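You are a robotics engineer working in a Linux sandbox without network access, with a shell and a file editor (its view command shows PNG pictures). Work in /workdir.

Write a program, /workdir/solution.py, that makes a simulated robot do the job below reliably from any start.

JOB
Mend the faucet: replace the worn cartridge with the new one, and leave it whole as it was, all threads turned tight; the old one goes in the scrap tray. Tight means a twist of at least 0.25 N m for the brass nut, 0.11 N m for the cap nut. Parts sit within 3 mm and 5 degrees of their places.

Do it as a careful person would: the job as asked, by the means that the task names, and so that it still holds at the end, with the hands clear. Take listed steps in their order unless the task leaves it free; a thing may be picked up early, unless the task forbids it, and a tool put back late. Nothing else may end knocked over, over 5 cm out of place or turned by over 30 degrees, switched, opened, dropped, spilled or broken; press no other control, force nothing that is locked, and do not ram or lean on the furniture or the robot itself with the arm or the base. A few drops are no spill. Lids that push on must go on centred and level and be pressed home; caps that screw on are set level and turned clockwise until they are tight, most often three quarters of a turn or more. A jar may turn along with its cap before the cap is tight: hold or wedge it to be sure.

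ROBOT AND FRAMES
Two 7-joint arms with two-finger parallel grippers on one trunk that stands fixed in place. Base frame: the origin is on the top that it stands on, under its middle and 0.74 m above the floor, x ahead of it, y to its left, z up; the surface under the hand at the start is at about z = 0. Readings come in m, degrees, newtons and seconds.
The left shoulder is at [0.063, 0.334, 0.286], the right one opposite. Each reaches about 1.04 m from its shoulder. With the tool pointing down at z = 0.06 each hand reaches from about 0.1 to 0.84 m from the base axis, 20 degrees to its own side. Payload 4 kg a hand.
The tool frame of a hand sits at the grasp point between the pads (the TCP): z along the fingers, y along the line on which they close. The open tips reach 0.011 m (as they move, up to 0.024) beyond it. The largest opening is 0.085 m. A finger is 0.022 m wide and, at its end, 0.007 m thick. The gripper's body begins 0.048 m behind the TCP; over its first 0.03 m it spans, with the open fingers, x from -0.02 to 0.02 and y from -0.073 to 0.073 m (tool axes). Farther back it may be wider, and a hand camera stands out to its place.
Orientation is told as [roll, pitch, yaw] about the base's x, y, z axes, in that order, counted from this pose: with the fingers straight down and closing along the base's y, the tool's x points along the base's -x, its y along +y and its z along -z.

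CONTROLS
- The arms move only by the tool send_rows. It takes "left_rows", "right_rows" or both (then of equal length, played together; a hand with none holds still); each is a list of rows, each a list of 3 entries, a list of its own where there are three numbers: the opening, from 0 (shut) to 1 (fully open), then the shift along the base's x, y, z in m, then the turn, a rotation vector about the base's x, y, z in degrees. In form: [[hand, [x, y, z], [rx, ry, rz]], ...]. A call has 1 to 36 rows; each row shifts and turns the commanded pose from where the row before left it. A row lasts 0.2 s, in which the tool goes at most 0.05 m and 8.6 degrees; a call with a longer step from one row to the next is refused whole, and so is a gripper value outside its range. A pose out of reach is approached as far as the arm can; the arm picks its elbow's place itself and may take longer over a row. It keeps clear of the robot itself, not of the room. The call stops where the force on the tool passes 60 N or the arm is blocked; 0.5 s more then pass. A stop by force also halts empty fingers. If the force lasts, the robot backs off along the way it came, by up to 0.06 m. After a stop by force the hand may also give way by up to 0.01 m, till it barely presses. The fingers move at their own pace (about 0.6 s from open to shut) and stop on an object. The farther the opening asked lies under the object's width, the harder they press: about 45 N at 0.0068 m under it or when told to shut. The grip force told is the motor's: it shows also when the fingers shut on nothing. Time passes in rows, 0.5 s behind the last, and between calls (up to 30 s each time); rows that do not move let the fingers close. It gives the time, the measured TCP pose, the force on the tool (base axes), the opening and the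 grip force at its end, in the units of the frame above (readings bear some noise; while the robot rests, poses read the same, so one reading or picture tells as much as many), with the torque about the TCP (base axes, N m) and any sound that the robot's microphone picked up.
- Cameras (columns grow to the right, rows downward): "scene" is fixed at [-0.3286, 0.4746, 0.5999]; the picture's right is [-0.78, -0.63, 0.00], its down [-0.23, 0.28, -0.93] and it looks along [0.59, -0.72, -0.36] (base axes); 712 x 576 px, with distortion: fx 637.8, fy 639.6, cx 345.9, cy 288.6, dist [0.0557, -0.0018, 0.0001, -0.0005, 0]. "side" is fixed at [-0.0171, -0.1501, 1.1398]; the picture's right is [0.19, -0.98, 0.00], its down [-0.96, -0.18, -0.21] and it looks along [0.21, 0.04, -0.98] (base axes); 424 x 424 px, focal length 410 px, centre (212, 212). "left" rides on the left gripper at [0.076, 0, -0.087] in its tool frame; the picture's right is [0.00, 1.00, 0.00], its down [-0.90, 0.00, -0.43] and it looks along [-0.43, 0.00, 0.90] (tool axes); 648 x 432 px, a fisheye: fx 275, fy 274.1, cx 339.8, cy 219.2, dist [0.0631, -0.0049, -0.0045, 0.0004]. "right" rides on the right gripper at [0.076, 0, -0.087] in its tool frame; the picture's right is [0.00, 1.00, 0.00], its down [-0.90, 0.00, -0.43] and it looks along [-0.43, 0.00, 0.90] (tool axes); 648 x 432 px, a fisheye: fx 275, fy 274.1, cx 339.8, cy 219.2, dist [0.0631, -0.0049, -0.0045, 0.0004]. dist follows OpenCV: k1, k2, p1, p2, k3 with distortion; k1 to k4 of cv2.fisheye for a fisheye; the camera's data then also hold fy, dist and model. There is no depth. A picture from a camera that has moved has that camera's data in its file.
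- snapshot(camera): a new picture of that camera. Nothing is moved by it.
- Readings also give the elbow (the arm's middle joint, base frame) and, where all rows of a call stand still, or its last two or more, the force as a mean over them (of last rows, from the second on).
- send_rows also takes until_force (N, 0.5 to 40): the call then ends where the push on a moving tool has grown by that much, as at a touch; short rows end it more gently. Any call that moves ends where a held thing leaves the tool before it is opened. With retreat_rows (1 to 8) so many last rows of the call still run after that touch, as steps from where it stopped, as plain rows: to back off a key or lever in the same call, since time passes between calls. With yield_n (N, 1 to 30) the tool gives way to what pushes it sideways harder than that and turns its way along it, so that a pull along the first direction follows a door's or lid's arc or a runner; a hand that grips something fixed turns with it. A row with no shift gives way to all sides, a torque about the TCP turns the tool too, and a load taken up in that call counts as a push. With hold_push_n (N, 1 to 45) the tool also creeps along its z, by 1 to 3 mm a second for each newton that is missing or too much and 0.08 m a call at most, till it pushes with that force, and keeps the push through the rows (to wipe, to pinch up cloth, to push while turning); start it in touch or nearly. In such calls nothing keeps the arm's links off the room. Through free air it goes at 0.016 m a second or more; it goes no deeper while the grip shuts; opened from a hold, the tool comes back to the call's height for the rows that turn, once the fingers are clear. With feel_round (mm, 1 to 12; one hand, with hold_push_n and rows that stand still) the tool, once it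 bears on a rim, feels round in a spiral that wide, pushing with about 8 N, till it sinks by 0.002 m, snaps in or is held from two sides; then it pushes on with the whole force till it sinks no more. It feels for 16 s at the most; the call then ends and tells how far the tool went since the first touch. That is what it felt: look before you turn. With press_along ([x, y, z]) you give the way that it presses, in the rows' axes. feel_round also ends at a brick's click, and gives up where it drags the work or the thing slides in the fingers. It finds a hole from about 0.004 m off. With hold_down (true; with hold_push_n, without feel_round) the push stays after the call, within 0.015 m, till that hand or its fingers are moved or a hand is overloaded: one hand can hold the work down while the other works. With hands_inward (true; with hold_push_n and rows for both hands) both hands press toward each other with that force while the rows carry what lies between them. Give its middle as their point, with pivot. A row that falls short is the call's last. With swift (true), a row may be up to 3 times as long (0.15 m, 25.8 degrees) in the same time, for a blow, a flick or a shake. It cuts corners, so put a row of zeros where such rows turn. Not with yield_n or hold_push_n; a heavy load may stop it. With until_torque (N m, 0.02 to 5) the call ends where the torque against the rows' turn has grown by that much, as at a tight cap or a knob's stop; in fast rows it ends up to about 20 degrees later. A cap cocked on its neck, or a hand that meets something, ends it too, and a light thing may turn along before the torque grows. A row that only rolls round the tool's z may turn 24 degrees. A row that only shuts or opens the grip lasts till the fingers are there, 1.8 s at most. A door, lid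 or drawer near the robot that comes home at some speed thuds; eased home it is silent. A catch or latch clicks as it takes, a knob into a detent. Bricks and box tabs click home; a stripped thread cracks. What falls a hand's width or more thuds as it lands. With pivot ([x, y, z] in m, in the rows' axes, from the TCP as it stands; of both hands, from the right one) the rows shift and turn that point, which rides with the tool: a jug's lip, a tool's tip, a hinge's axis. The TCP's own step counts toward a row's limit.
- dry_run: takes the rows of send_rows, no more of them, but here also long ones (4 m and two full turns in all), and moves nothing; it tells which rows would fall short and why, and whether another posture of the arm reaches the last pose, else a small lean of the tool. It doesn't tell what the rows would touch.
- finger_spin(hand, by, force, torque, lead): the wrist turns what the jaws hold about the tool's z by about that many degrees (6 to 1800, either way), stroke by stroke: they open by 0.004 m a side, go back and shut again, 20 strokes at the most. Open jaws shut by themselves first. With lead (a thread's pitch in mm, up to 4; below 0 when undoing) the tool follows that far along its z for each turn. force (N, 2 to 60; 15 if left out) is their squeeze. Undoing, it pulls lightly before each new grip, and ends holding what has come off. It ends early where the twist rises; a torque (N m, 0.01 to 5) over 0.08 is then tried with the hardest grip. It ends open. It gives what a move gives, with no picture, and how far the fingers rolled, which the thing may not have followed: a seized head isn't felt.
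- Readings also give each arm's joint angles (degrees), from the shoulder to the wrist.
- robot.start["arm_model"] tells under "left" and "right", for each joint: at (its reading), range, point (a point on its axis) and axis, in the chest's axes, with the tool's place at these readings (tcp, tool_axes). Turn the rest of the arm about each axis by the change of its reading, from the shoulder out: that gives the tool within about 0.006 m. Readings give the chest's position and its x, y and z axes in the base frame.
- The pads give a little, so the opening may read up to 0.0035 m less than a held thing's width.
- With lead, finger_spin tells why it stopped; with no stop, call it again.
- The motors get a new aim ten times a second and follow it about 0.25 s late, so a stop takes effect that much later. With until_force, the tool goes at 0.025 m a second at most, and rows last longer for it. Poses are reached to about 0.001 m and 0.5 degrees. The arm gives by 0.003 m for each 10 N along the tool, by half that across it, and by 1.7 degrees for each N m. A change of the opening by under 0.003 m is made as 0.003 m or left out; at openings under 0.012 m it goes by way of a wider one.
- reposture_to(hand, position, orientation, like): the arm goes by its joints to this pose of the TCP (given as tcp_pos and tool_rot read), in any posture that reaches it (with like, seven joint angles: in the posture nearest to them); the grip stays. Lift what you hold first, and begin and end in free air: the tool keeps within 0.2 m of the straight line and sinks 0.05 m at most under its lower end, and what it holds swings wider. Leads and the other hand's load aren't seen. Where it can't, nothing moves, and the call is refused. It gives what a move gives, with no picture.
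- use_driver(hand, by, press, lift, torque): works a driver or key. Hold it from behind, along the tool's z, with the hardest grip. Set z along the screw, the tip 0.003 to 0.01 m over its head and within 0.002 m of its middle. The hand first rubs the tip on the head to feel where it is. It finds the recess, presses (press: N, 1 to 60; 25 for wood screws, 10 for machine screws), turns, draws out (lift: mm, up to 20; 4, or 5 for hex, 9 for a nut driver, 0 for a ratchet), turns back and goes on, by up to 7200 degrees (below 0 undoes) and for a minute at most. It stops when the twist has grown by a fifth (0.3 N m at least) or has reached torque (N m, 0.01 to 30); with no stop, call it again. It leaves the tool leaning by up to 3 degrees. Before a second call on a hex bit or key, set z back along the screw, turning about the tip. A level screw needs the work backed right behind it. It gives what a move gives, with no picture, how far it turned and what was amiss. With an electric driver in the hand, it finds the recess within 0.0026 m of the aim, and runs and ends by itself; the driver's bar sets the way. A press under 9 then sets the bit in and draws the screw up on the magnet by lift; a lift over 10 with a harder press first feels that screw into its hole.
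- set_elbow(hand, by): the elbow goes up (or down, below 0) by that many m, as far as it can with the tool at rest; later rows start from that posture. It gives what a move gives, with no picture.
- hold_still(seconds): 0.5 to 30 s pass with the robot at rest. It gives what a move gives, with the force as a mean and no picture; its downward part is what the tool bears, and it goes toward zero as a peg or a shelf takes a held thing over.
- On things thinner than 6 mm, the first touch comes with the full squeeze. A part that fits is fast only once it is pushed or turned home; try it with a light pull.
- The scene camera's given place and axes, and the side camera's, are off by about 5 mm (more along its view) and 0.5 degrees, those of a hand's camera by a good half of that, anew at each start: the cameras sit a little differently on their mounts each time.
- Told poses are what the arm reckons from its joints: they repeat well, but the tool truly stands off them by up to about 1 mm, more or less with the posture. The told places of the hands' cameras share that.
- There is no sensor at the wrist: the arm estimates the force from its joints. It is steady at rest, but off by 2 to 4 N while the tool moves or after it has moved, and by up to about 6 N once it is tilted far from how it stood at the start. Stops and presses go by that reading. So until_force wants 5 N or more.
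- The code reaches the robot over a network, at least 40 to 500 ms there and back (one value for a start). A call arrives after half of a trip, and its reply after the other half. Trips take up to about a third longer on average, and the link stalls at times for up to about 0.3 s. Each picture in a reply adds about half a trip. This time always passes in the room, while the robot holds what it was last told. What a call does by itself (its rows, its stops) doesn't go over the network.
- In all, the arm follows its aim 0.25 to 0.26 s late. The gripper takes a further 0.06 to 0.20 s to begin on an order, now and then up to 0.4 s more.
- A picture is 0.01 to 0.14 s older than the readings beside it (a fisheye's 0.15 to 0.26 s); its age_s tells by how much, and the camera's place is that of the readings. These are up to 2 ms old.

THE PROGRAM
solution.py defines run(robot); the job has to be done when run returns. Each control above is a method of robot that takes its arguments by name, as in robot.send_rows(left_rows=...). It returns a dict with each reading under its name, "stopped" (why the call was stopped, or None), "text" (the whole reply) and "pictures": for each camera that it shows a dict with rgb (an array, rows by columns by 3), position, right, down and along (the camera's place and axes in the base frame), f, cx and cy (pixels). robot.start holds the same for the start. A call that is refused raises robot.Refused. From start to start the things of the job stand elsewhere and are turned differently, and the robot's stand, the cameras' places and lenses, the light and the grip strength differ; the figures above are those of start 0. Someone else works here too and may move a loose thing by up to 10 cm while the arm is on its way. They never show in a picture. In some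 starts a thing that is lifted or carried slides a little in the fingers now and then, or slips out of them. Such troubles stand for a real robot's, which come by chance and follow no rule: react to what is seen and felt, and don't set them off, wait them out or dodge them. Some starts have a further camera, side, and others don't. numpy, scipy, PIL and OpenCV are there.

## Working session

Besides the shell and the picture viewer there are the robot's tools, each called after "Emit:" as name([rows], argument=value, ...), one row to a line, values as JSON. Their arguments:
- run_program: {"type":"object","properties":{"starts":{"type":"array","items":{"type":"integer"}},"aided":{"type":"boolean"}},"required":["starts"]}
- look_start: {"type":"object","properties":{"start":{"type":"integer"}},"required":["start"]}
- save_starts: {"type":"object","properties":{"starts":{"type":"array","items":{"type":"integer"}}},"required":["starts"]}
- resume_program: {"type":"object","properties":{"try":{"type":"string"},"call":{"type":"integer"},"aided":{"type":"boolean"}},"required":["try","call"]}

Start 0 reads:
t: 0.0
left_tcp_pos: [0.46, -0.0124, 0.3884]
left_tool_rot: [0.0, 0.0, 0.1]
left_wrist_force: [0.1, 0.1, 0.0]
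left_torque: [-0.02, 0.01, -0.03]
left_opening: 0.0852
left_grasp_force: 0.1
left_joint angles: [38.7, 31.1, -3.8, 49.6, 2.0, 99.4, 138.3]
left_elbow: [0.2332, 0.199, 0.646]
right_tcp_pos: [0.3565, -0.5506, 0.4046]
right_tool_rot: [0.1, 0.0, 0.0]
right_wrist_force: [0.0, 0.0, 0.0]
right_torque: [-0.02, 0.0, -0.01]
right_opening: 0.0852
right_grasp_force: 0.2
right_joint angles: [-22.8, 7.4, 16.7, 80.8, -2.2, 92.2, -140.7]
right_elbow: [0.1091, -0.3569, 0.7032]
chest position: [0.0001, 0.0, 0.2859]
chest axes: [[1.0, 0.0, 0.0], [0.0, 1.0, 0.0], [0.0, 0.0, 1.0]]
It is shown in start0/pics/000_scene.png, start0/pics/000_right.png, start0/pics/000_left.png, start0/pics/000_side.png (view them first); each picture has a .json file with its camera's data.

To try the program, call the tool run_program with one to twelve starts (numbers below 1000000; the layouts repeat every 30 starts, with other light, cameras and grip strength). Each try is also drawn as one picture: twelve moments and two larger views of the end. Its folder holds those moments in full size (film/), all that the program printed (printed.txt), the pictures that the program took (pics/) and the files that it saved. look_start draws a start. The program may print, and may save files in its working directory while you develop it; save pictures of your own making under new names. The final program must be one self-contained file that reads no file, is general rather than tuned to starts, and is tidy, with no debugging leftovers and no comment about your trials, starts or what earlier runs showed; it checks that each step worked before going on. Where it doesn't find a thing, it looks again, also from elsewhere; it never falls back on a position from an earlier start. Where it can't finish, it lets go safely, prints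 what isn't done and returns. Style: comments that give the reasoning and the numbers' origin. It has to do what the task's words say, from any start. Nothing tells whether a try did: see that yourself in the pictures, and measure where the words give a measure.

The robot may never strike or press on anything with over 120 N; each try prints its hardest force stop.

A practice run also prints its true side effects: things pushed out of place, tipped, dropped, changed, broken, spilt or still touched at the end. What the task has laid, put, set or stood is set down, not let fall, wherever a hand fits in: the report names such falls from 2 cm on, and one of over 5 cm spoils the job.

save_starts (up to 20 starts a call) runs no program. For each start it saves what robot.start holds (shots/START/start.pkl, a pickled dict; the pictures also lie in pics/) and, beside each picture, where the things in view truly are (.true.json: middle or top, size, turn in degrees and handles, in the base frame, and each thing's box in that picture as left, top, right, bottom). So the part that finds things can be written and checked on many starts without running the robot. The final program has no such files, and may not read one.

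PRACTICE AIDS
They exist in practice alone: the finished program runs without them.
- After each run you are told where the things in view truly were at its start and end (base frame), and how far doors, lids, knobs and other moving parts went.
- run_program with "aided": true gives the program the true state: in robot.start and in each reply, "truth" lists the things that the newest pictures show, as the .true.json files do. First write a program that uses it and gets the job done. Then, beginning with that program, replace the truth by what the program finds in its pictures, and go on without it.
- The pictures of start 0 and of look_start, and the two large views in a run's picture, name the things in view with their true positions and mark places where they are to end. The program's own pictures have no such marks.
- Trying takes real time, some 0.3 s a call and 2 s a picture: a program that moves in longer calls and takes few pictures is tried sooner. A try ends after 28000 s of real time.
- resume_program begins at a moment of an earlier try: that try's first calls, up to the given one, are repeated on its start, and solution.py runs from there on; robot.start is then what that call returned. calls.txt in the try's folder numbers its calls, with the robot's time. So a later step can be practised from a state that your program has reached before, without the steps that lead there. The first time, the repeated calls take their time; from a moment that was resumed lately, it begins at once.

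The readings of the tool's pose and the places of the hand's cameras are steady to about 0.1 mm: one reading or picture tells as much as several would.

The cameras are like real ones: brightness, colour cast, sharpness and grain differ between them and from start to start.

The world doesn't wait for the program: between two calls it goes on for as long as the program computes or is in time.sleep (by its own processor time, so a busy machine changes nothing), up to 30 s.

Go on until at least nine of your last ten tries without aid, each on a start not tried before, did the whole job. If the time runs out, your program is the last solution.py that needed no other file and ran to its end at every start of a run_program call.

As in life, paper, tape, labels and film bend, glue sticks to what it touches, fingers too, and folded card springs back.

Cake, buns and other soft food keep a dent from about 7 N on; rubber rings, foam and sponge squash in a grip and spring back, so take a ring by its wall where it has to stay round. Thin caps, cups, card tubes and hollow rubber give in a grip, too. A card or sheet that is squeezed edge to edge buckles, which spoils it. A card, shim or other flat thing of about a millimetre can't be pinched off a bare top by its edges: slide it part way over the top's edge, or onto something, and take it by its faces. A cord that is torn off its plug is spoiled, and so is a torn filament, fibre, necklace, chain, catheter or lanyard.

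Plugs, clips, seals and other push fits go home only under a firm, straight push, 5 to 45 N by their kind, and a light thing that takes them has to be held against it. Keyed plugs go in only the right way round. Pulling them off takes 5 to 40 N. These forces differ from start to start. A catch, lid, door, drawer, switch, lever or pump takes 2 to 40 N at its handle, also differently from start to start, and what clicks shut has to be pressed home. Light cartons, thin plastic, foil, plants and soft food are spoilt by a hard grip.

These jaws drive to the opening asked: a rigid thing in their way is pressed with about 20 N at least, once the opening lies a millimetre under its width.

```bash
cd /workdir; ls -laR . | head -50; for f in start0/pics/*.json; do echo $f; cat $f; echo; done; nproc; free -g; python3 -V; pip list 2>/dev/null
```

```text
.:
total 16
drwxr-xr-x  4 agent agent 4096 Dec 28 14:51 .
drwxr-xr-x 22 root  root  4096 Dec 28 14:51 ..
drwxr-xr-x  2 agent agent 4096 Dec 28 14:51 pics
drwxr-xr-x  3 agent agent 4096 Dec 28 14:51 start0

./pics:
total 8
drwxr-xr-x 2 agent agent 4096 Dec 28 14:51 .
drwxr-xr-x 4 agent agent 4096 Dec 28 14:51 ..

./start0:
total 12
drwxr-xr-x 3 agent agent 4096 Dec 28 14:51 .
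drwxr-xr-x 4 agent agent 4096 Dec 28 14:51 ..
drwxr-xr-x 2 agent agent 4096 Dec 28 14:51 pics

./start0/pics:
total 1676
drwxr-xr-x 2 agent agent   4096 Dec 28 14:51 .
drwxr-xr-x 3 agent agent   4096 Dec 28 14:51 ..
-rw-r--r-- 1 agent agent    273 Jan  1  1970 000_left.json
-rw-r--r-- 1 agent agent 461857 Jan  1  1970 000_left.png
-rw-r--r-- 1 agent agent    274 Jan  1  1970 000_right.json
-rw-r--r-- 1 agent agent 376207 Jan  1  1970 000_right.png
-rw-r--r-- 1 agent agent    279 Jan  1  1970 000_scene.json
-rw-r--r-- 1 agent agent 583079 Jan  1  1970 000_scene.png
-rw-r--r-- 1 agent agent    197 Jan  1  1970 000_side.json
-rw-r--r-- 1 agent agent 265391 Jan  1  1970 000_side.png
start0/pics/000_left.json
{"position": [0.3846, -0.0126, 0.4752], "right": [-0.0021, 1.0, 0.0008], "down": [0.9025, 0.0016, 0.4308], "along": [0.4309, 0.0016, -0.9025], "f": 275.0, "cx": 339.8, "cy": 219.2, "fy": 274.1, "dist": [0.0631, -0.0049, -0.0045, 0.0004], "model": "fisheye", "age_s": 0.186}
start0/pics/000_right.json
{"position": [0.2805, -0.5502, 0.4917], "right": [-0.0008, 1.0, 0.0024], "down": [0.9026, -0.0004, 0.4304], "along": [0.4304, 0.0025, -0.9026], "f": 275.0, "cx": 339.8, "cy": 219.2, "fy": 274.1, "dist": [0.0631, -0.0049, -0.0045, 0.0004], "model": "fisheye", "age_s": 0.168}
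start0/pics/000_scene.json
{"position": [-0.3286, 0.4746, 0.5999], "right": [-0.7772, -0.6292, 0.0], "down": [-0.2276, 0.2812, -0.9323], "along": [0.5866, -0.7246, -0.3618], "f": 637.8, "cx": 345.9, "cy": 288.6, "fy": 639.6, "dist": [0.0557, -0.0018, 0.0001, -0.0005, 0], "model": "radial", "age_s": 0.132}
start0/pics/000_side.json
{"position": [-0.0171, -0.1501, 1.1398], "right": [0.188, -0.9822, 0.0], "down": [-0.96, -0.1837, -0.2113], "along": [0.2075, 0.0397, -0.9774], "f": 410.4, "cx": 212.0, "cy": 212.0, "age_s": 0.124}
2
               total        used        free      shared  buff/cache   available
Mem:               3           0           3           0           0           3
Swap:              0           0           0
Python 3.13.15
```

View /workdir/start0/pics/000_scene.png

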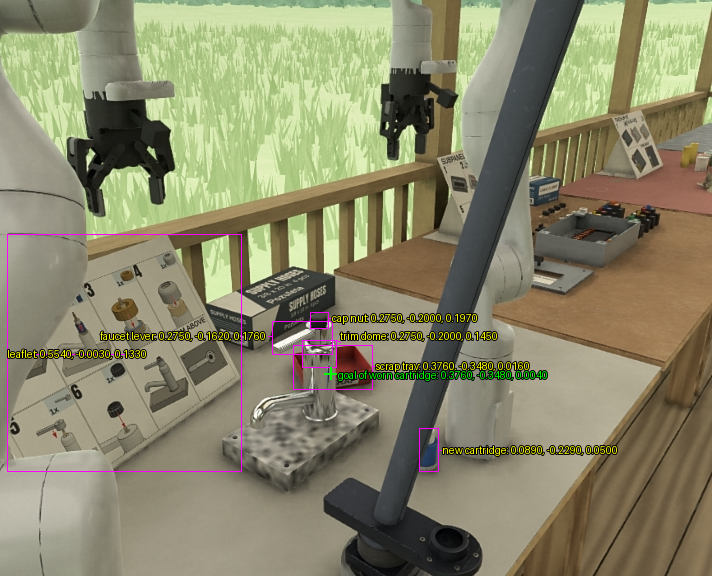

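View /workdir/start0/pics/000_right.png

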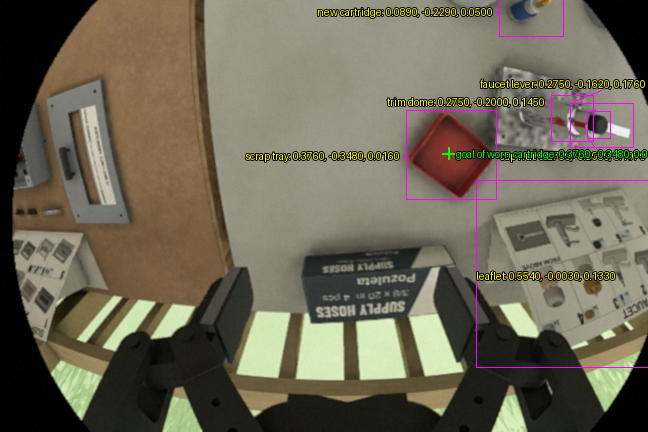

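View /workdir/start0/pics/000_left.png

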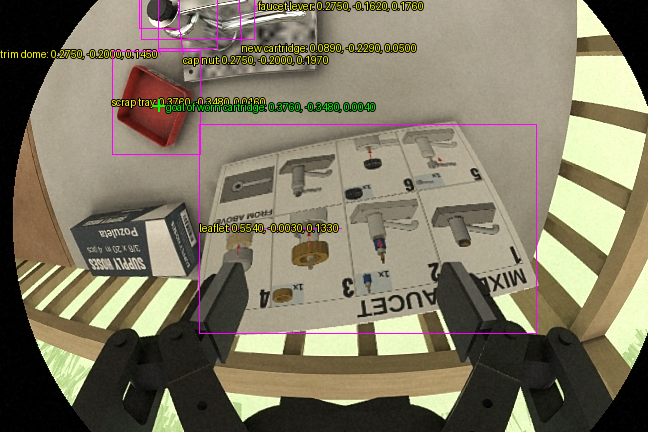

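View /workdir/start0/pics/000_side.png

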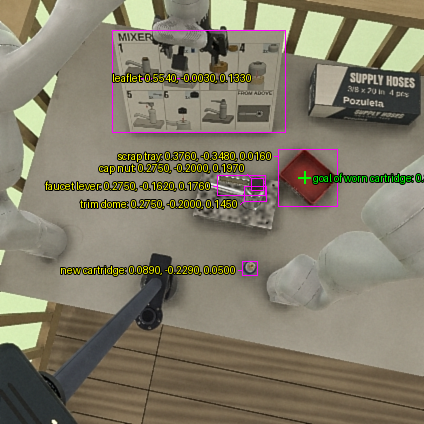

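Emit:
save_starts(starts=[0,1,2,3,4,5,6,7,8,9,10,11,12,13,14,15,16,17,18,19])

```text
shots/0: start.pkl, pics/000_scene.true.json, pics/000_right.true.json, pics/000_left.true.json, pics/000_side.true.json
shots/1: start.pkl, pics/000_scene.true.json, pics/000_right.true.json, pics/000_left.true.json, pics/000_side.true.json
shots/2: start.pkl, pics/000_scene.true.json, pics/000_right.true.json, pics/000_left.true.json, pics/000_side.true.json
shots/3: start.pkl, pics/000_scene.true.json, pics/000_right.true.json, pics/000_left.true.json, pics/000_side.true.json
shots/4: start.pkl, pics/000_scene.true.json, pics/000_right.true.json, pics/000_left.true.json, pics/000_side.true.json
shots/5: start.pkl, pics/000_scene.true.json, pics/000_right.true.json, pics/000_left.true.json, pics/000_side.true.json
shots/6: start.pkl, pics/000_scene.true.json, pics/000_right.true.json, pics/000_left.true.json, pics/000_side.true.json
shots/7: start.pkl, pics/000_scene.true.json, pics/000_right.true.json, pics/000_left.true.json, pics/000_side.true.json
shots/8: start.pkl, pics/000_scene.true.json, pics/000_right.true.json, pics/000_left.true.json, pics/000_side.true.json
shots/9: start.pkl, pics/000_scene.true.json, pics/000_right.true.json, pics/000_left.true.json, pics/000_side.true.json
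shots/10: start.pkl, pics/000_scene.true.json, pics/000_right.true.json, pics/000_left.true.json, pics/000_side.true.json
shots/11: start.pkl, pics/000_scene.true.json, pics/000_right.true.json, pics/000_left.true.json, pics/000_side.true.json
shots/12: start.pkl, pics/000_scene.true.json, pics/000_right.true.json, pics/000_left.true.json, pics/000_side.true.json
shots/13: start.pkl, pics/000_scene.true.json, pics/000_right.true.json, pics/000_left.true.json, pics/000_side.true.json
shots/14: start.pkl, pics/000_scene.true.json, pics/000_right.true.json, pics/000_left.true.json, pics/000_side.true.json
shots/15: start.pkl, pics/000_scene.true.json, pics/000_right.true.json, pics/000_left.true.json, pics/000_side.true.json
shots/16: start.pkl, pics/000_scene.true.json, pics/000_right.true.json, pics/000_left.true.json, pics/000_side.true.json
shots/17: start.pkl, pics/000_scene.true.json, pics/000_right.true.json, pics/000_left.true.json, pics/000_side.true.json
shots/18: start.pkl, pics/000_scene.true.json, pics/000_right.true.json, pics/000_left.true.json, pics/000_side.true.json
shots/19: start.pkl, pics/000_scene.true.json, pics/000_right.true.json, pics/000_left.true.json, pics/000_side.true.json
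```

```bash
cd /workdir; ls -R shots/0; cat shots/0/pics/000_scene.true.json; echo; python3 -c "
import pickle
d=pickle.load(open('shots/0/start.pkl','rb'))
for k,v in d.items():
    if k=='pictures':
        for c,p in v.items(): print(c,{a:(b.shape if hasattr(b,'shape') else b) for a,b in p.items()})
    else: print(k,repr(v))
import numpy, scipy, cv2, PIL
print(numpy.__version__, scipy.__version__, cv2.__version__, PIL.__version__)
"
```

```text
shots/0:
pics
start.pkl

shots/0/pics:
000_left.json
000_left.png
000_left.true.json
000_right.json
000_right.png
000_right.true.json
000_scene.json
000_scene.png
000_scene.true.json
000_side.json
000_side.png
000_side.true.json
{"time_s": 0.0, "things": [{"name": "new cartridge", "centre": [0.089, -0.229, 0.05], "size": [0.035, 0.035, 0.1], "yaw": 107.0, "tilt": 0, "foot_top_z": [0.0, 0.1], "box": [419, 428, 438, 471]}, {"name": "trim dome", "centre": [0.275, -0.2, 0.145], "size": [0.055, 0.055, 0.032], "yaw": -90.0, "tilt": 0, "foot_top_z": [0.129, 0.161], "box": [302, 340, 336, 367]}, {"name": "faucet lever", "centre": [0.275, -0.162, 0.176], "size": [0.115, 0.04, 0.026], "yaw": -90.0, "tilt": 0, "foot_top_z": [0.163, 0.189], "box": [272, 321, 332, 354]}, {"name": "cap nut", "centre": [0.275, -0.2, 0.197], "size": [0.027, 0.027, 0.015], "yaw": -90.0, "tilt": 0, "foot_top_z": [0.189, 0.204], "box": [310, 312, 328, 328]}, {"name": "scrap", "top": [0.376, -0.348, 0.004], "size": [0.124, 0.104], "yaw": -123.0}, {"name": "leaflet", "centre": [0.554, -0.003, 0.133], "size": [0.42, 0.193, 0.265], "yaw": -79.0, "tilt": 0, "foot_top_z": [0.0, 0.265], "box": [7, 234, 241, 471]}, {"name": "scrap tray", "centre": [0.376, -0.348, 0.016], "size": [0.13, 0.11, 0.032], "yaw": -123.0, "tilt": 0, "foot_top_z": [0.0, 0.032], "box": [293, 345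, 372, 389]}]}
stopped None
text 't: 0.0\nleft_tcp_pos: [0.46, -0.0124, 0.3884]\nleft_tool_rot: [0.0, 0.0, 0.1]\nleft_wrist_force: [0.1, 0.1, 0.0]\nleft_torque: [-0.02, 0.01, -0.03]\nleft_opening: 0.0852\nleft_grasp_force: 0.1\nleft_joint angles: [38.7, 31.1, -3.8, 49.6, 2.0, 99.4, 138.3]\nleft_elbow: [0.2332, 0.199, 0.646]\nright_tcp_pos: [0.3565, -0.5506, 0.4046]\nright_tool_rot: [0.1, 0.0, 0.0]\nright_wrist_force: [0.0, 0.0, 0.0]\nright_torque: [-0.02, 0.0, -0.01]\nright_opening: 0.0852\nright_grasp_force: 0.2\nright_joint angles: [-22.8, 7.4, 16.7, 80.8, -2.2, 92.2, -140.7]\nright_elbow: [0.1091, -0.3569, 0.7032]\nchest position: [0.0001, 0.0, 0.2859]\nchest axes: [[1.0, 0.0, 0.0], [0.0, 1.0, 0.0], [0.0, 0.0, 1.0]]'
t 0.0
left_tcp_pos [0.46, -0.0124, 0.3884]
left_tool_rot [0.0, 0.0, 0.1]
left_wrist_force [0.1, 0.1, 0.0]
left_torque [-0.02, 0.01, -0.03]
left_opening 0.0852
left_grasp_force 0.1
left_joint angles [38.7, 31.1, -3.8, 49.6, 2.0, 99.4, 138.3]
left_elbow [0.2332, 0.199, 0.646]
right_tcp_pos [0.3565, -0.5506, 0.4046]
right_tool_rot [0.1, 0.0, 0.0]
right_wrist_force [0.0, 0.0, 0.0]
right_torque [-0.02, 0.0, -0.01]
right_opening 0.0852
right_grasp_force 0.2
right_joint angles [-22.8, 7.4, 16.7, 80.8, -2.2, 92.2, -140.7]
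right_elbow [0.1091, -0.3569, 0.7032]
chest position [0.0001, 0.0, 0.2859]
chest axes [[1.0, 0.0, 0.0], [0.0, 1.0, 0.0], [0.0, 0.0, 1.0]]
scene {'position': (3,), 'right': (3,), 'down': (3,), 'along': (3,), 'f': 637.8, 'cx': 345.9, 'cy': 288.6, 'fy': 639.6, 'dist': (5,), 'model': 'radial', 'age_s': 0.132, 'rgb': (576, 712, 3)}
right {'position': (3,), 'right': (3,), 'down': (3,), 'along': (3,), 'f': 275.0, 'cx': 339.8, 'cy': 219.2, 'fy': 274.1, 'dist': (4,), 'model': 'fisheye', 'age_s': 0.168, 'rgb': (432, 648, 3)}
left {'position': (3,), 'right': (3,), 'down': (3,), 'along': (3,), 'f': 275.0, 'cx': 339.8, 'cy': 219.2, 'fy': 274.1, 'dist': (4,), 'model': 'fisheye', 'age_s': 0.186, 'rgb': (432, 648, 3)}
side {'position': (3,), 'right': (3,), 'down': (3,), 'along': (3,), 'f': 410.4, 'cx': 212.0, 'cy': 212.0, 'age_s': 0.124, 'rgb': (424, 424, 3)}
arm_model {'left': {'at': [38.69, 31.08, -3.81, 49.57, 1.99, 99.38, 138.3], 'range': [[-175.0, 175.0], [-126.0, 126.0], [-175.0, 175.0], [2.0, 145.0], [-175.0, 175.0], [-117.0, 117.0], [-175.0, 175.0]], 'point': [[0.06, 0.33, -0.1283], [0.0634, 0.3342, 0.0], [0.1521, 0.2713, 0.1802], [0.2326, 0.1987, 0.3606], [0.3821, 0.0573, 0.3949], [0.4601, -0.0122, 0.4122], [0.46, -0.0124, 0.2448]], 'axis': [[0.0, 0.0, -1.0], [0.6251, 0.7806, 0.0], [0.4029, -0.3227, 0.8565], [0.6681, 0.7433, -0.0343], [0.7374, -0.6554, 0.1634], [0.6643, 0.7475, 0.0], [0.0003, -0.0002, -1.0]], 'slides': [False, False, False, False, False, False, False], 'tcp': [0.46, -0.0124, 0.1027], 'tool_axes': [[-1.0, -0.0012, -0.0003], [-0.0012, 1.0, -0.0002], [0.0003, -0.0002, -1.0]]}, 'right': {'at': [-22.83, 7.37, 16.71, 80.83, -2.16, 92.16, -140.66], 'range': [[-175.0, 175.0], [-126.0, 126.0], [-175.0, 175.0], [2.0, 145.0], [-175.0, 175.0], [-117.0, 117.0], [-175.0, 175.0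]], 'point': [[0.06, -0.33, -0.1283], [0.0579, -0.335, 0.0], [0.0803, -0.3513, 0.2087], [0.1092, -0.3568, 0.4171], [0.2744, -0.4839, 0.4245], [0.3564, -0.5509, 0.4284], [0.3564, -0.5506, 0.2609]], 'axis': [[0.0, 0.0, 1.0], [0.388, 0.9217, 0.0], [-0.1182, 0.0498, -0.9917], [0.6345, 0.7721, -0.0369], [-0.7729, 0.6334, -0.0367], [0.6338, 0.7735, 0.0008], [0.0003, -0.0012, 1.0]], 'slides': [False, False, False, False, False, False, False], 'tcp': [0.3564, -0.5504, 0.1189], 'tool_axes': [[-1.0, -0.0001, 0.0003], [-0.0001, 1.0, 0.0012], [-0.0003, 0.0012, -1.0]]}}
2.3.5 1.16.1 4.12.0 12.3.0
```

Emit:
save_starts(starts=[20,21,22,23,24,25,26,27,28,29])

```text
shots/20: start.pkl, pics/000_scene.true.json, pics/000_right.true.json, pics/000_left.true.json, pics/000_side.true.json
shots/21: start.pkl, pics/000_scene.true.json, pics/000_right.true.json, pics/000_left.true.json, pics/000_side.true.json
shots/22: start.pkl, pics/000_scene.true.json, pics/000_right.true.json, pics/000_left.true.json, pics/000_side.true.json
shots/23: start.pkl, pics/000_scene.true.json, pics/000_right.true.json, pics/000_left.true.json, pics/000_side.true.json
shots/24: start.pkl, pics/000_scene.true.json, pics/000_right.true.json, pics/000_left.true.json, pics/000_side.true.json
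shots/25: start.pkl, pics/000_scene.true.json, pics/000_right.true.json, pics/000_left.true.json, pics/000_side.true.json
shots/26: start.pkl, pics/000_scene.true.json, pics/000_right.true.json, pics/000_left.true.json, pics/000_side.true.json
shots/27: start.pkl, pics/000_scene.true.json, pics/000_right.true.json, pics/000_left.true.json, pics/000_side.true.json
shots/28: start.pkl, pics/000_scene.true.json, pics/000_right.true.json, pics/000_left.true.json, pics/000_side.true.json
shots/29: start.pkl, pics/000_scene.true.json, pics/000_right.true.json, pics/000_left.true.json, pics/000_side.true.json
```

```bash
cd /workdir; mkdir -p tmp; cat > tmp/tab.py <<'E'
import json,glob,pickle,numpy as np
for s in range(30):
    th={}
    for f in glob.glob(f'shots/{s}/pics/*.true.json'):
        for t in json.load(open(f))['things']: th[t['name']]=t
    d=pickle.load(open(f'shots/{s}/start.pkl','rb'))
    print(s, list(d['pictures']), 'L',d['left_tcp_pos'],'R',d['right_tcp_pos'], d['chest position'], d['arm_model']['right']['point'][0])
    for n,t in th.items():
        if n=='scrap': continue
        print('    ',n,t.get('centre'),t['size'],t['yaw'],t.get('foot_top_z'))
E
python3 tmp/tab.py
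```

```text
0 ['scene', 'right', 'left', 'side'] L [0.46, -0.0124, 0.3884] R [0.3565, -0.5506, 0.4046] [0.0001, 0.0, 0.2859] [0.06, -0.33, -0.1283]
     new cartridge [0.089, -0.229, 0.05] [0.035, 0.035, 0.1] 107.0 [0.0, 0.1]
     trim dome [0.275, -0.2, 0.145] [0.055, 0.055, 0.032] -90.0 [0.129, 0.161]
     faucet lever [0.275, -0.162, 0.176] [0.115, 0.04, 0.026] -90.0 [0.163, 0.189]
     cap nut [0.275, -0.2, 0.197] [0.027, 0.027, 0.015] -90.0 [0.189, 0.204]
     leaflet [0.554, -0.003, 0.133] [0.42, 0.193, 0.265] -79.0 [0.0, 0.265]
     scrap tray [0.376, -0.348, 0.016] [0.13, 0.11, 0.032] -123.0 [0.0, 0.032]
1 ['scene', 'right', 'left', 'side'] L [0.4017, 0.5237, 0.4053] R [0.3728, 0.0457, 0.3366] [-0.0, 0.0001, 0.2859] [0.06, -0.33, -0.1283]
     new cartridge [0.226, 0.006, 0.05] [0.035, 0.035, 0.1] 70.0 [0.0, 0.1]
     trim dome [0.275, 0.15, 0.145] [0.055, 0.055, 0.032] -90.0 [0.129, 0.161]
     faucet lever [0.275, 0.188, 0.176] [0.115, 0.04, 0.026] -90.0 [0.163, 0.189]
     cap nut [0.275, 0.15, 0.197] [0.027, 0.027, 0.015] -90.0 [0.189, 0.204]
     leaflet [0.562, 0.374, 0.133] [0.42, 0.193, 0.265] -91.0 [0.0, 0.265]
     supply hose carton [0.65, -0.12, 0.038] [0.3, 0.13, 0.075] -85.0 [0.0, 0.075]
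2 ['scene', 'right', 'left', 'side'] L [0.3753, 0.0284, 0.4571] R [0.2934, -0.2349, 0.4174] [-0.0, -0.0002, 0.2857] [0.06, -0.33, -0.1283]
     new cartridge [0.457, -0.095, 0.05] [0.035, 0.035, 0.1] 6.0 [0.0, 0.1]
     trim dome [0.325, -0.1, 0.145] [0.055, 0.055, 0.032] -90.0 [0.129, 0.161]
     faucet lever [0.325, -0.062, 0.176] [0.115, 0.04, 0.026] -90.0 [0.163, 0.189]
     cap nut [0.325, -0.1, 0.197] [0.027, 0.027, 0.015] -90.0 [0.189, 0.204]
     scrap tray [0.357, -0.332, 0.016] [0.13, 0.11, 0.032] -91.0 [0.0, 0.032]
3 ['scene', 'right', 'left', 'side'] L [0.4584, -0.0267, 0.4036] R [0.4107, -0.5191, 0.3879] [-0.0001, -0.0001, 0.2858] [0.06, -0.33, -0.1283]
     new cartridge [0.166, -0.375, 0.05] [0.035, 0.035, 0.1] 156.0 [0.0, 0.1]
     trim dome [0.225, -0.15, 0.145] [0.055, 0.055, 0.032] -90.0 [0.129, 0.161]
     faucet lever [0.225, -0.112, 0.176] [0.115, 0.04, 0.026] -90.0 [0.163, 0.189]
     cap nut [0.225, -0.15, 0.197] [0.027, 0.027, 0.015] -90.0 [0.189, 0.204]
     leaflet [0.533, 0.112, 0.133] [0.42, 0.193, 0.265] -101.0 [0.0, 0.265]
     supply hose carton [0.6, -0.42, 0.038] [0.3, 0.13, 0.075] -85.0 [0.0, 0.075]
     scrap tray [0.402, -0.3, 0.016] [0.13, 0.11, 0.032] -86.0 [0.0, 0.032]
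4 ['scene', 'right', 'left', 'side'] L [0.4597, -0.0205, 0.3935] R [0.4177, -0.4669, 0.3805] [0.0, 0.0002, 0.2858] [0.06, -0.33, -0.1283]
     new cartridge [0.225, -0.363, 0.05] [0.035, 0.035, 0.1] 159.0 [0.0, 0.1]
     trim dome [0.175, -0.2, 0.145] [0.055, 0.055, 0.032] -90.0 [0.129, 0.161]
     faucet lever [0.175, -0.162, 0.176] [0.115, 0.04, 0.026] -90.0 [0.163, 0.189]
     cap nut [0.175, -0.2, 0.197] [0.027, 0.027, 0.015] -90.0 [0.189, 0.204]
     leaflet [0.44, -0.025, 0.133] [0.42, 0.193, 0.265] -105.0 [0.0, 0.265]
     supply hose carton [0.55, -0.47, 0.038] [0.3, 0.13, 0.075] -85.0 [0.0, 0.075]
     scrap tray [0.341, -0.416, 0.016] [0.13, 0.11, 0.032] -116.0 [0.0, 0.032]
5 ['scene', 'right', 'left', 'side'] L [0.3638, 0.2819, 0.3705] R [0.3685, -0.075, 0.3861] [-0.0, 0.0, 0.2858] [0.06, -0.33, -0.1283]
     new cartridge [0.283, -0.001, 0.05] [0.035, 0.035, 0.1] 162.0 [0.0, 0.1]
     trim dome [0.325, 0.1, 0.145] [0.055, 0.055, 0.032] -90.0 [0.129, 0.161]
     faucet lever [0.325, 0.138, 0.176] [0.115, 0.04, 0.026] -90.0 [0.163, 0.189]
     cap nut [0.325, 0.1, 0.197] [0.027, 0.027, 0.015] -90.0 [0.189, 0.204]
     leaflet [0.628, 0.248, 0.133] [0.42, 0.193, 0.265] -85.0 [0.0, 0.265]
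     scrap tray [0.326, -0.153, 0.016] [0.13, 0.11, 0.032] -79.0 [0.0, 0.032]
6 ['scene', 'right', 'left', 'side'] L [0.3737, -0.0398, 0.452] R [0.3681, -0.5075, 0.4001] [-0.0001, -0.0001, 0.2858] [0.06, -0.33, -0.1283]
     new cartridge [0.139, -0.232, 0.05] [0.035, 0.035, 0.1] -20.0 [0.0, 0.1]
     trim dome [0.225, -0.1, 0.145] [0.055, 0.055, 0.032] -90.0 [0.129, 0.161]
     faucet lever [0.225, -0.062, 0.176] [0.115, 0.04, 0.026] -90.0 [0.163, 0.189]
     cap nut [0.225, -0.1, 0.197] [0.027, 0.027, 0.015] -90.0 [0.189, 0.204]
     leaflet [0.5, 0.184, 0.133] [0.42, 0.193, 0.265] -98.0 [0.0, 0.265]
7 ['scene', 'right', 'left', 'side'] L [0.4582, 0.0362, 0.3636] R [0.322, -0.328, 0.3971] [0.0, -0.0, 0.2855] [0.06, -0.33, -0.1283]
     new cartridge [0.217, -0.103, 0.05] [0.035, 0.035, 0.1] 168.0 [0.0, 0.1]
     trim dome [0.325, -0.1, 0.145] [0.055, 0.055, 0.032] -90.0 [0.129, 0.161]
     faucet lever [0.325, -0.062, 0.176] [0.115, 0.04, 0.026] -90.0 [0.163, 0.189]
     cap nut [0.325, -0.1, 0.197] [0.027, 0.027, 0.015] -90.0 [0.189, 0.204]
     leaflet [0.62, 0.212, 0.133] [0.42, 0.193, 0.265] -90.0 [0.0, 0.265]
     scrap tray [0.319, -0.324, 0.016] [0.13, 0.11, 0.032] -156.0 [0.0, 0.032]
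8 ['scene', 'right', 'left', 'side'] L [0.3704, -0.0659, 0.4002] R [0.3747, -0.503, 0.4119] [0.0001, 0.0, 0.2857] [0.06, -0.33, -0.1283]
     new cartridge [0.404, -0.218, 0.05] [0.035, 0.035, 0.1] 168.0 [0.0, 0.1]
     trim dome [0.275, -0.25, 0.145] [0.055, 0.055, 0.032] -90.0 [0.129, 0.161]
     faucet lever [0.275, -0.212, 0.176] [0.115, 0.04, 0.026] -90.0 [0.163, 0.189]
     cap nut [0.275, -0.25, 0.197] [0.027, 0.027, 0.015] -90.0 [0.189, 0.204]
     leaflet [0.546, 0.057, 0.133] [0.42, 0.193, 0.265] -92.0 [0.0, 0.265]
     scrap tray [0.296, -0.548, 0.016] [0.13, 0.11, 0.032] -65.0 [0.0, 0.032]
9 ['scene', 'right', 'left', 'side'] L [0.4575, -0.0402, 0.4208] R [0.3599, -0.4072, 0.4309] [-0.0, -0.0, 0.2858] [0.06, -0.33, -0.1283]
     new cartridge [0.261, -0.366, 0.05] [0.035, 0.035, 0.1] 79.0 [0.0, 0.1]
     trim dome [0.275, -0.25, 0.145] [0.055, 0.055, 0.032] -90.0 [0.129, 0.161]
     faucet lever [0.275, -0.212, 0.176] [0.115, 0.04, 0.026] -90.0 [0.163, 0.189]
     cap nut [0.275, -0.25, 0.197] [0.027, 0.027, 0.015] -90.0 [0.189, 0.204]
     leaflet [0.544, -0.034, 0.133] [0.42, 0.193, 0.265] -86.0 [0.0, 0.265]
     scrap tray [0.316, -0.524, 0.016] [0.13, 0.11, 0.032] -87.0 [0.0, 0.032]
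10 ['scene', 'right', 'left', 'side'] L [0.3739, -0.0438, 0.4672] R [0.2956, -0.4561, 0.4493] [0.0001, 0.0001, 0.286] [0.06, -0.33, -0.1283]
     new cartridge [0.052, -0.16, 0.05] [0.035, 0.035, 0.1] 26.0 [0.0, 0.1]
     trim dome [0.225, -0.2, 0.145] [0.055, 0.055, 0.032] -90.0 [0.129, 0.161]
     faucet lever [0.225, -0.162, 0.176] [0.115, 0.04, 0.026] -90.0 [0.163, 0.189]
     cap nut [0.225, -0.2, 0.197] [0.027, 0.027, 0.015] -90.0 [0.189, 0.204]
     leaflet [0.472, 0.064, 0.133] [0.42, 0.193, 0.265] -72.0 [0.0, 0.265]
     scrap tray [0.265, -0.392, 0.016] [0.13, 0.11, 0.032] -36.0 [0.0, 0.032]
11 ['scene', 'right', 'left', 'side'] L [0.3478, 0.1439, 0.4381] R [0.3354, -0.1711, 0.4526] [0.0001, -0.0001, 0.2858] [0.06, -0.33, -0.1283]
     new cartridge [0.413, -0.01, 0.05] [0.035, 0.035, 0.1] -175.0 [0.0, 0.1]
     trim dome [0.325, 0.0, 0.145] [0.055, 0.055, 0.032] -90.0 [0.129, 0.161]
     faucet lever [0.325, 0.038, 0.176] [0.115, 0.04, 0.026] -90.0 [0.163, 0.189]
     cap nut [0.325, 0.0, 0.197] [0.027, 0.027, 0.015] -90.0 [0.189, 0.204]
12 ['scene', 'right', 'left', 'side'] L [0.3747, 0.2663, 0.3971] R [0.3594, -0.1112, 0.3612] [-0.0002, -0.0002, 0.2858] [0.06, -0.33, -0.1283]
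     new cartridge [0.207, 0.079, 0.05] [0.035, 0.035, 0.1] -161.0 [0.0, 0.1]
     trim dome [0.325, 0.1, 0.145] [0.055, 0.055, 0.032] -90.0 [0.129, 0.161]
     faucet lever [0.325, 0.138, 0.176] [0.115, 0.04, 0.026] -90.0 [0.163, 0.189]
     cap nut [0.325, 0.1, 0.197] [0.027, 0.027, 0.015] -90.0 [0.189, 0.204]
     scrap tray [0.267, -0.193, 0.016] [0.13, 0.11, 0.032] -96.0 [0.0, 0.032]
13 ['scene', 'right', 'left', 'side'] L [0.4203, 0.1874, 0.3635] R [0.3516, -0.134, 0.4524] [-0.0, 0.0, 0.2858] [0.06, -0.33, -0.1283]
     new cartridge [0.21, -0.087, 0.05] [0.035, 0.035, 0.1] 109.0 [0.0, 0.1]
     trim dome [0.275, 0.05, 0.145] [0.055, 0.055, 0.032] -90.0 [0.129, 0.161]
     faucet lever [0.275, 0.088, 0.176] [0.115, 0.04, 0.026] -90.0 [0.163, 0.189]
     cap nut [0.275, 0.05, 0.197] [0.027, 0.027, 0.015] -90.0 [0.189, 0.204]
     leaflet [0.592, 0.222, 0.133] [0.42, 0.193, 0.265] -104.0 [0.0, 0.265]
14 ['scene', 'right', 'left', 'side'] L [0.456, -0.059, 0.3739] R [0.359, -0.5165, 0.3953] [-0.0001, 0.0002, 0.2858] [0.06, -0.33, -0.1283]
     new cartridge [0.367, -0.211, 0.05] [0.035, 0.035, 0.1] -103.0 [0.0, 0.1]
     trim dome [0.225, -0.2, 0.145] [0.055, 0.055, 0.032] -90.0 [0.129, 0.161]
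     faucet lever [0.225, -0.162, 0.176] [0.115, 0.04, 0.026] -90.0 [0.163, 0.189]
     cap nut [0.225, -0.2, 0.197] [0.027, 0.027, 0.015] -90.0 [0.189, 0.204]
     leaflet [0.504, 0.181, 0.133] [0.42, 0.193, 0.265] -104.0 [0.0, 0.265]
     scrap tray [0.407, -0.397, 0.016] [0.13, 0.11, 0.032] -77.0 [0.0, 0.032]
     supply hose carton [0.6, -0.47, 0.038] [0.3, 0.13, 0.075] -85.0 [0.0, 0.075]
15 ['scene', 'right', 'left', 'side'] L [0.2861, 0.2445, 0.4613] R [0.3763, -0.0073, 0.4074] [-0.0, -0.0001, 0.2857] [0.06, -0.33, -0.1283]
     new cartridge [0.122, 0.047, 0.05] [0.035, 0.035, 0.1] -25.0 [0.0, 0.1]
     trim dome [0.275, 0.15, 0.145] [0.055, 0.055, 0.032] -90.0 [0.129, 0.161]
     faucet lever [0.275, 0.188, 0.176] [0.115, 0.04, 0.026] -90.0 [0.163, 0.189]
     cap nut [0.275, 0.15, 0.197] [0.027, 0.027, 0.015] -90.0 [0.189, 0.204]
     scrap tray [0.333, -0.143, 0.016] [0.13, 0.11, 0.032] -100.0 [0.0, 0.032]
16 ['scene', 'right', 'left', 'side'] L [0.4597, -0.006, 0.3882] R [0.3283, -0.3229, 0.3779] [0.0, -0.0, 0.2858] [0.06, -0.33, -0.1283]
     new cartridge [0.169, -0.16, 0.05] [0.035, 0.035, 0.1] 118.0 [0.0, 0.1]
     trim dome [0.225, -0.05, 0.145] [0.055, 0.055, 0.032] -90.0 [0.129, 0.161]
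     faucet lever [0.225, -0.012, 0.176] [0.115, 0.04, 0.026] -90.0 [0.163, 0.189]
     cap nut [0.225, -0.05, 0.197] [0.027, 0.027, 0.015] -90.0 [0.189, 0.204]
     scrap tray [0.301, -0.235, 0.016] [0.13, 0.11, 0.032] -59.0 [0.0, 0.032]
     leaflet [0.477, 0.281, 0.133] [0.42, 0.193, 0.265] -93.0 [0.0, 0.265]
     supply hose carton [0.6, -0.32, 0.038] [0.3, 0.13, 0.075] -85.0 [0.0, 0.075]
17 ['scene', 'right', 'left', 'side'] L [0.3737, -0.043, 0.4666] R [0.4282, -0.4585, 0.3982] [0.0001, 0.0001, 0.286] [0.06, -0.33, -0.1283]
     new cartridge [0.28, -0.317, 0.05] [0.035, 0.035, 0.1] -168.0 [0.0, 0.1]
     trim dome [0.325, -0.1, 0.145] [0.055, 0.055, 0.032] -90.0 [0.129, 0.161]
     faucet lever [0.325, -0.062, 0.176] [0.115, 0.04, 0.026] -90.0 [0.163, 0.189]
     cap nut [0.325, -0.1, 0.197] [0.027, 0.027, 0.015] -90.0 [0.189, 0.204]
     scrap tray [0.5, -0.31, 0.016] [0.13, 0.11, 0.032] -61.0 [0.0, 0.032]
18 ['scene', 'right', 'left', 'side'] L [0.3727, 0.0458, 0.4448] R [0.3547, -0.2928, 0.3979] [-0.0002, 0.0001, 0.2859] [0.06, -0.33, -0.1283]
     new cartridge [0.414, -0.077, 0.05] [0.035, 0.035, 0.1] 104.0 [0.0, 0.1]
     trim dome [0.275, -0.05, 0.145] [0.055, 0.055, 0.032] -90.0 [0.129, 0.161]
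     faucet lever [0.275, -0.012, 0.176] [0.115, 0.04, 0.026] -90.0 [0.163, 0.189]
     cap nut [0.275, -0.05, 0.197] [0.027, 0.027, 0.015] -90.0 [0.189, 0.204]
     scrap tray [0.232, -0.322, 0.016] [0.13, 0.11, 0.032] -102.0 [0.0, 0.032]
19 ['scene', 'right', 'left', 'side'] L [0.3958, 0.2337, 0.3705] R [0.3629, -0.099, 0.4046] [0.0, -0.0001, 0.2858] [0.06, -0.33, -0.1283]
     new cartridge [0.175, 0.028, 0.05] [0.035, 0.035, 0.1] -162.0 [0.0, 0.1]
     trim dome [0.325, 0.1, 0.145] [0.055, 0.055, 0.032] -90.0 [0.129, 0.161]
     faucet lever [0.325, 0.138, 0.176] [0.115, 0.04, 0.026] -90.0 [0.163, 0.189]
     cap nut [0.325, 0.1, 0.197] [0.027, 0.027, 0.015] -90.0 [0.189, 0.204]
     scrap tray [0.473, -0.135, 0.016] [0.13, 0.11, 0.032] -109.0 [0.0, 0.032]
20 ['scene', 'right', 'left', 'side'] L [0.3232, 0.1927, 0.3774] R [0.3656, -0.0876, 0.3574] [0.0001, 0.0001, 0.2858] [0.06, -0.33, -0.1283]
     new cartridge [0.199, 0.061, 0.05] [0.035, 0.035, 0.1] -113.0 [0.0, 0.1]
     trim dome [0.325, 0.1, 0.145] [0.055, 0.055, 0.032] -90.0 [0.129, 0.161]
     faucet lever [0.325, 0.138, 0.176] [0.115, 0.04, 0.026] -90.0 [0.163, 0.189]
     cap nut [0.325, 0.1, 0.197] [0.027, 0.027, 0.015] -90.0 [0.189, 0.204]
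     scrap tray [0.423, -0.137, 0.016] [0.13, 0.11, 0.032] -80.0 [0.0, 0.032]
     leaflet [0.644, 0.282, 0.133] [0.42, 0.193, 0.265] -74.0 [0.0, 0.265]
21 ['scene', 'right', 'left', 'side'] L [0.3899, 0.2424, 0.3577] R [0.3636, -0.096, 0.4237] [0.0001, 0.0001, 0.2858] [0.06, -0.33, -0.1283]
     new cartridge [0.174, -0.051, 0.05] [0.035, 0.035, 0.1] 8.0 [0.0, 0.1]
     trim dome [0.275, 0.05, 0.145] [0.055, 0.055, 0.032] -90.0 [0.129, 0.161]
     faucet lever [0.275, 0.088, 0.176] [0.115, 0.04, 0.026] -90.0 [0.163, 0.189]
     cap nut [0.275, 0.05, 0.197] [0.027, 0.027, 0.015] -90.0 [0.189, 0.204]
     leaflet [0.543, 0.303, 0.133] [0.42, 0.193, 0.265] -82.0 [0.0, 0.265]
     scrap tray [0.4, -0.104, 0.016] [0.13, 0.11, 0.032] -78.0 [0.0, 0.032]
22 ['scene', 'right', 'left', 'side'] L [0.3344, 0.1719, 0.4285] R [0.3483, -0.1423, 0.4035] [0.0001, -0.0001, 0.2856] [0.06, -0.33, -0.1283]
     new cartridge [0.055, -0.111, 0.05] [0.035, 0.035, 0.1] 178.0 [0.0, 0.1]
     trim dome [0.275, 0.05, 0.145] [0.055, 0.055, 0.032] -90.0 [0.129, 0.161]
     faucet lever [0.275, 0.088, 0.176] [0.115, 0.04, 0.026] -90.0 [0.163, 0.189]
     cap nut [0.275, 0.05, 0.197] [0.027, 0.027, 0.015] -90.0 [0.189, 0.204]
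     scrap tray [0.423, -0.043, 0.016] [0.13, 0.11, 0.032] 173.0 [0.0, 0.032]
23 ['scene', 'right', 'left', 'side'] L [0.3761, 0.0017, 0.4648] R [0.3579, -0.2888, 0.4048] [-0.0001, 0.0002, 0.286] [0.06, -0.33, -0.1283]
     new cartridge [0.267, -0.173, 0.05] [0.035, 0.035, 0.1] -94.0 [0.0, 0.1]
     trim dome [0.275, -0.05, 0.145] [0.055, 0.055, 0.032] -90.0 [0.129, 0.161]
     faucet lever [0.275, -0.012, 0.176] [0.115, 0.04, 0.026] -90.0 [0.163, 0.189]
     cap nut [0.275, -0.05, 0.197] [0.027, 0.027, 0.015] -90.0 [0.189, 0.204]
     scrap tray [0.328, -0.302, 0.016] [0.13, 0.11, 0.032] -96.0 [0.0, 0.032]
     leaflet [0.512, 0.096, 0.133] [0.42, 0.193, 0.265] -99.0 [0.0, 0.265]
24 ['scene', 'right', 'left', 'side'] L [0.4589, -0.03, 0.4233] R [0.3466, -0.419, 0.4646] [-0.0, 0.0001, 0.2856] [0.06, -0.33, -0.1283]
     new cartridge [0.124, -0.071, 0.05] [0.035, 0.035, 0.1] 59.0 [0.0, 0.1]
     trim dome [0.275, -0.1, 0.145] [0.055, 0.055, 0.032] -90.0 [0.129, 0.161]
     faucet lever [0.275, -0.062, 0.176] [0.115, 0.04, 0.026] -90.0 [0.163, 0.189]
     cap nut [0.275, -0.1, 0.197] [0.027, 0.027, 0.015] -90.0 [0.189, 0.204]
     leaflet [0.56, 0.165, 0.133] [0.42, 0.193, 0.265] -71.0 [0.0, 0.265]
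25 ['scene', 'right', 'left', 'side'] L [0.3314, 0.1778, 0.4635] R [0.3573, -0.1172, 0.4386] [-0.0001, -0.0, 0.2858] [0.06, -0.33, -0.1283]
     new cartridge [0.216, -0.129, 0.05] [0.035, 0.035, 0.1] 89.0 [0.0, 0.1]
     trim dome [0.325, 0.1, 0.145] [0.055, 0.055, 0.032] -90.0 [0.129, 0.161]
     faucet lever [0.325, 0.138, 0.176] [0.115, 0.04, 0.026] -90.0 [0.163, 0.189]
     cap nut [0.325, 0.1, 0.197] [0.027, 0.027, 0.015] -90.0 [0.189, 0.204]
     scrap tray [0.468, -0.078, 0.016] [0.13, 0.11, 0.032] -57.0 [0.0, 0.032]
26 ['scene', 'right', 'left', 'side'] L [0.4589, -0.0313, 0.4075] R [0.2546, -0.2771, 0.4656] [0.0001, 0.0002, 0.286] [0.06, -0.33, -0.1283]
     new cartridge [0.215, -0.468, 0.05] [0.035, 0.035, 0.1] -32.0 [0.0, 0.1]
     trim dome [0.275, -0.2, 0.145] [0.055, 0.055, 0.032] -90.0 [0.129, 0.161]
     faucet lever [0.275, -0.162, 0.176] [0.115, 0.04, 0.026] -90.0 [0.163, 0.189]
     cap nut [0.275, -0.2, 0.197] [0.027, 0.027, 0.015] -90.0 [0.189, 0.204]
     leaflet [0.615, 0.121, 0.133] [0.42, 0.193, 0.265] -96.0 [0.0, 0.265]
27 ['scene', 'right', 'left', 'side'] L [0.4592, -0.02, 0.3659] R [0.4031, -0.4404, 0.423] [0.0001, -0.0001, 0.2859] [0.06, -0.33, -0.1283]
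     new cartridge [0.187, -0.27, 0.05] [0.035, 0.035, 0.1] -40.0 [0.0, 0.1]
     trim dome [0.225, -0.1, 0.145] [0.055, 0.055, 0.032] -90.0 [0.129, 0.161]
     faucet lever [0.225, -0.062, 0.176] [0.115, 0.04, 0.026] -90.0 [0.163, 0.189]
     cap nut [0.225, -0.1, 0.197] [0.027, 0.027, 0.015] -90.0 [0.189, 0.204]
     leaflet [0.493, 0.278, 0.133] [0.42, 0.193, 0.265] -104.0 [0.0, 0.265]
     supply hose carton [0.6, -0.37, 0.038] [0.3, 0.13, 0.075] -85.0 [0.0, 0.075]
28 ['scene', 'right', 'left', 'side'] L [0.2737, 0.2579, 0.461] R [0.376, -0.0241, 0.3363] [-0.0001, -0.0001, 0.2858] [0.06, -0.33, -0.1283]
     new cartridge [0.201, 0.136, 0.05] [0.035, 0.035, 0.1] 82.0 [0.0, 0.1]
     trim dome [0.325, 0.1, 0.145] [0.055, 0.055, 0.032] -90.0 [0.129, 0.161]
     faucet lever [0.325, 0.138, 0.176] [0.115, 0.04, 0.026] -90.0 [0.163, 0.189]
     cap nut [0.325, 0.1, 0.197] [0.027, 0.027, 0.015] -90.0 [0.189, 0.204]
     scrap tray [0.234, -0.07, 0.016] [0.13, 0.11, 0.032] 81.0 [0.0, 0.032]
29 ['scene', 'right', 'left', 'side'] L [0.3294, 0.1814, 0.4128] R [0.3639, -0.096, 0.3941] [0.0001, 0.0001, 0.2858] [0.06, -0.33, -0.1283]
     new cartridge [0.407, -0.011, 0.05] [0.035, 0.035, 0.1] 73.0 [0.0, 0.1]
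     trim dome [0.325, 0.1, 0.145] [0.055, 0.055, 0.032] -90.0 [0.129, 0.161]
     faucet lever [0.325, 0.138, 0.176] [0.115, 0.04, 0.026] -90.0 [0.163, 0.189]
     cap nut [0.325, 0.1, 0.197] [0.027, 0.027, 0.015] -90.0 [0.189, 0.204]
     scrap tray [0.208, -0.132, 0.016] [0.13, 0.11, 0.032] 86.0 [0.0, 0.032]
     leaflet [0.621, 0.265, 0.133] [0.42, 0.193, 0.265] -85.0 [0.0, 0.265]
```

```bash
cd /workdir; cat > tmp/mont.py <<'E'
import pickle,numpy as np,cv2
for cam,sc,nc,rng in [('side',0.9,5,range(0,15)),('side',0.9,5,range(15,30))]:
    ims=[]
    for s in rng:
        d=pickle.load(open(f'shots/{s}/start.pkl','rb'))
        im=d['pictures'][cam]['rgb'] if cam in d['pictures'] else np.zeros((424,424,3),np.uint8)
        im=cv2.resize(im,(380,380)).copy()
        cv2.putText(im,str(s),(5,25),0,0.9,(255,0,0),2)
        ims.append(im)
    M=np.vstack([np.hstack(ims[i:i+nc]) for i in range(0,len(ims),nc)])
    cv2.imwrite(f'tmp/m_{cam}_{rng[0]}.png',M[...,::-1])
E
python3 tmp/mont.py
```

```text
(no output)
```

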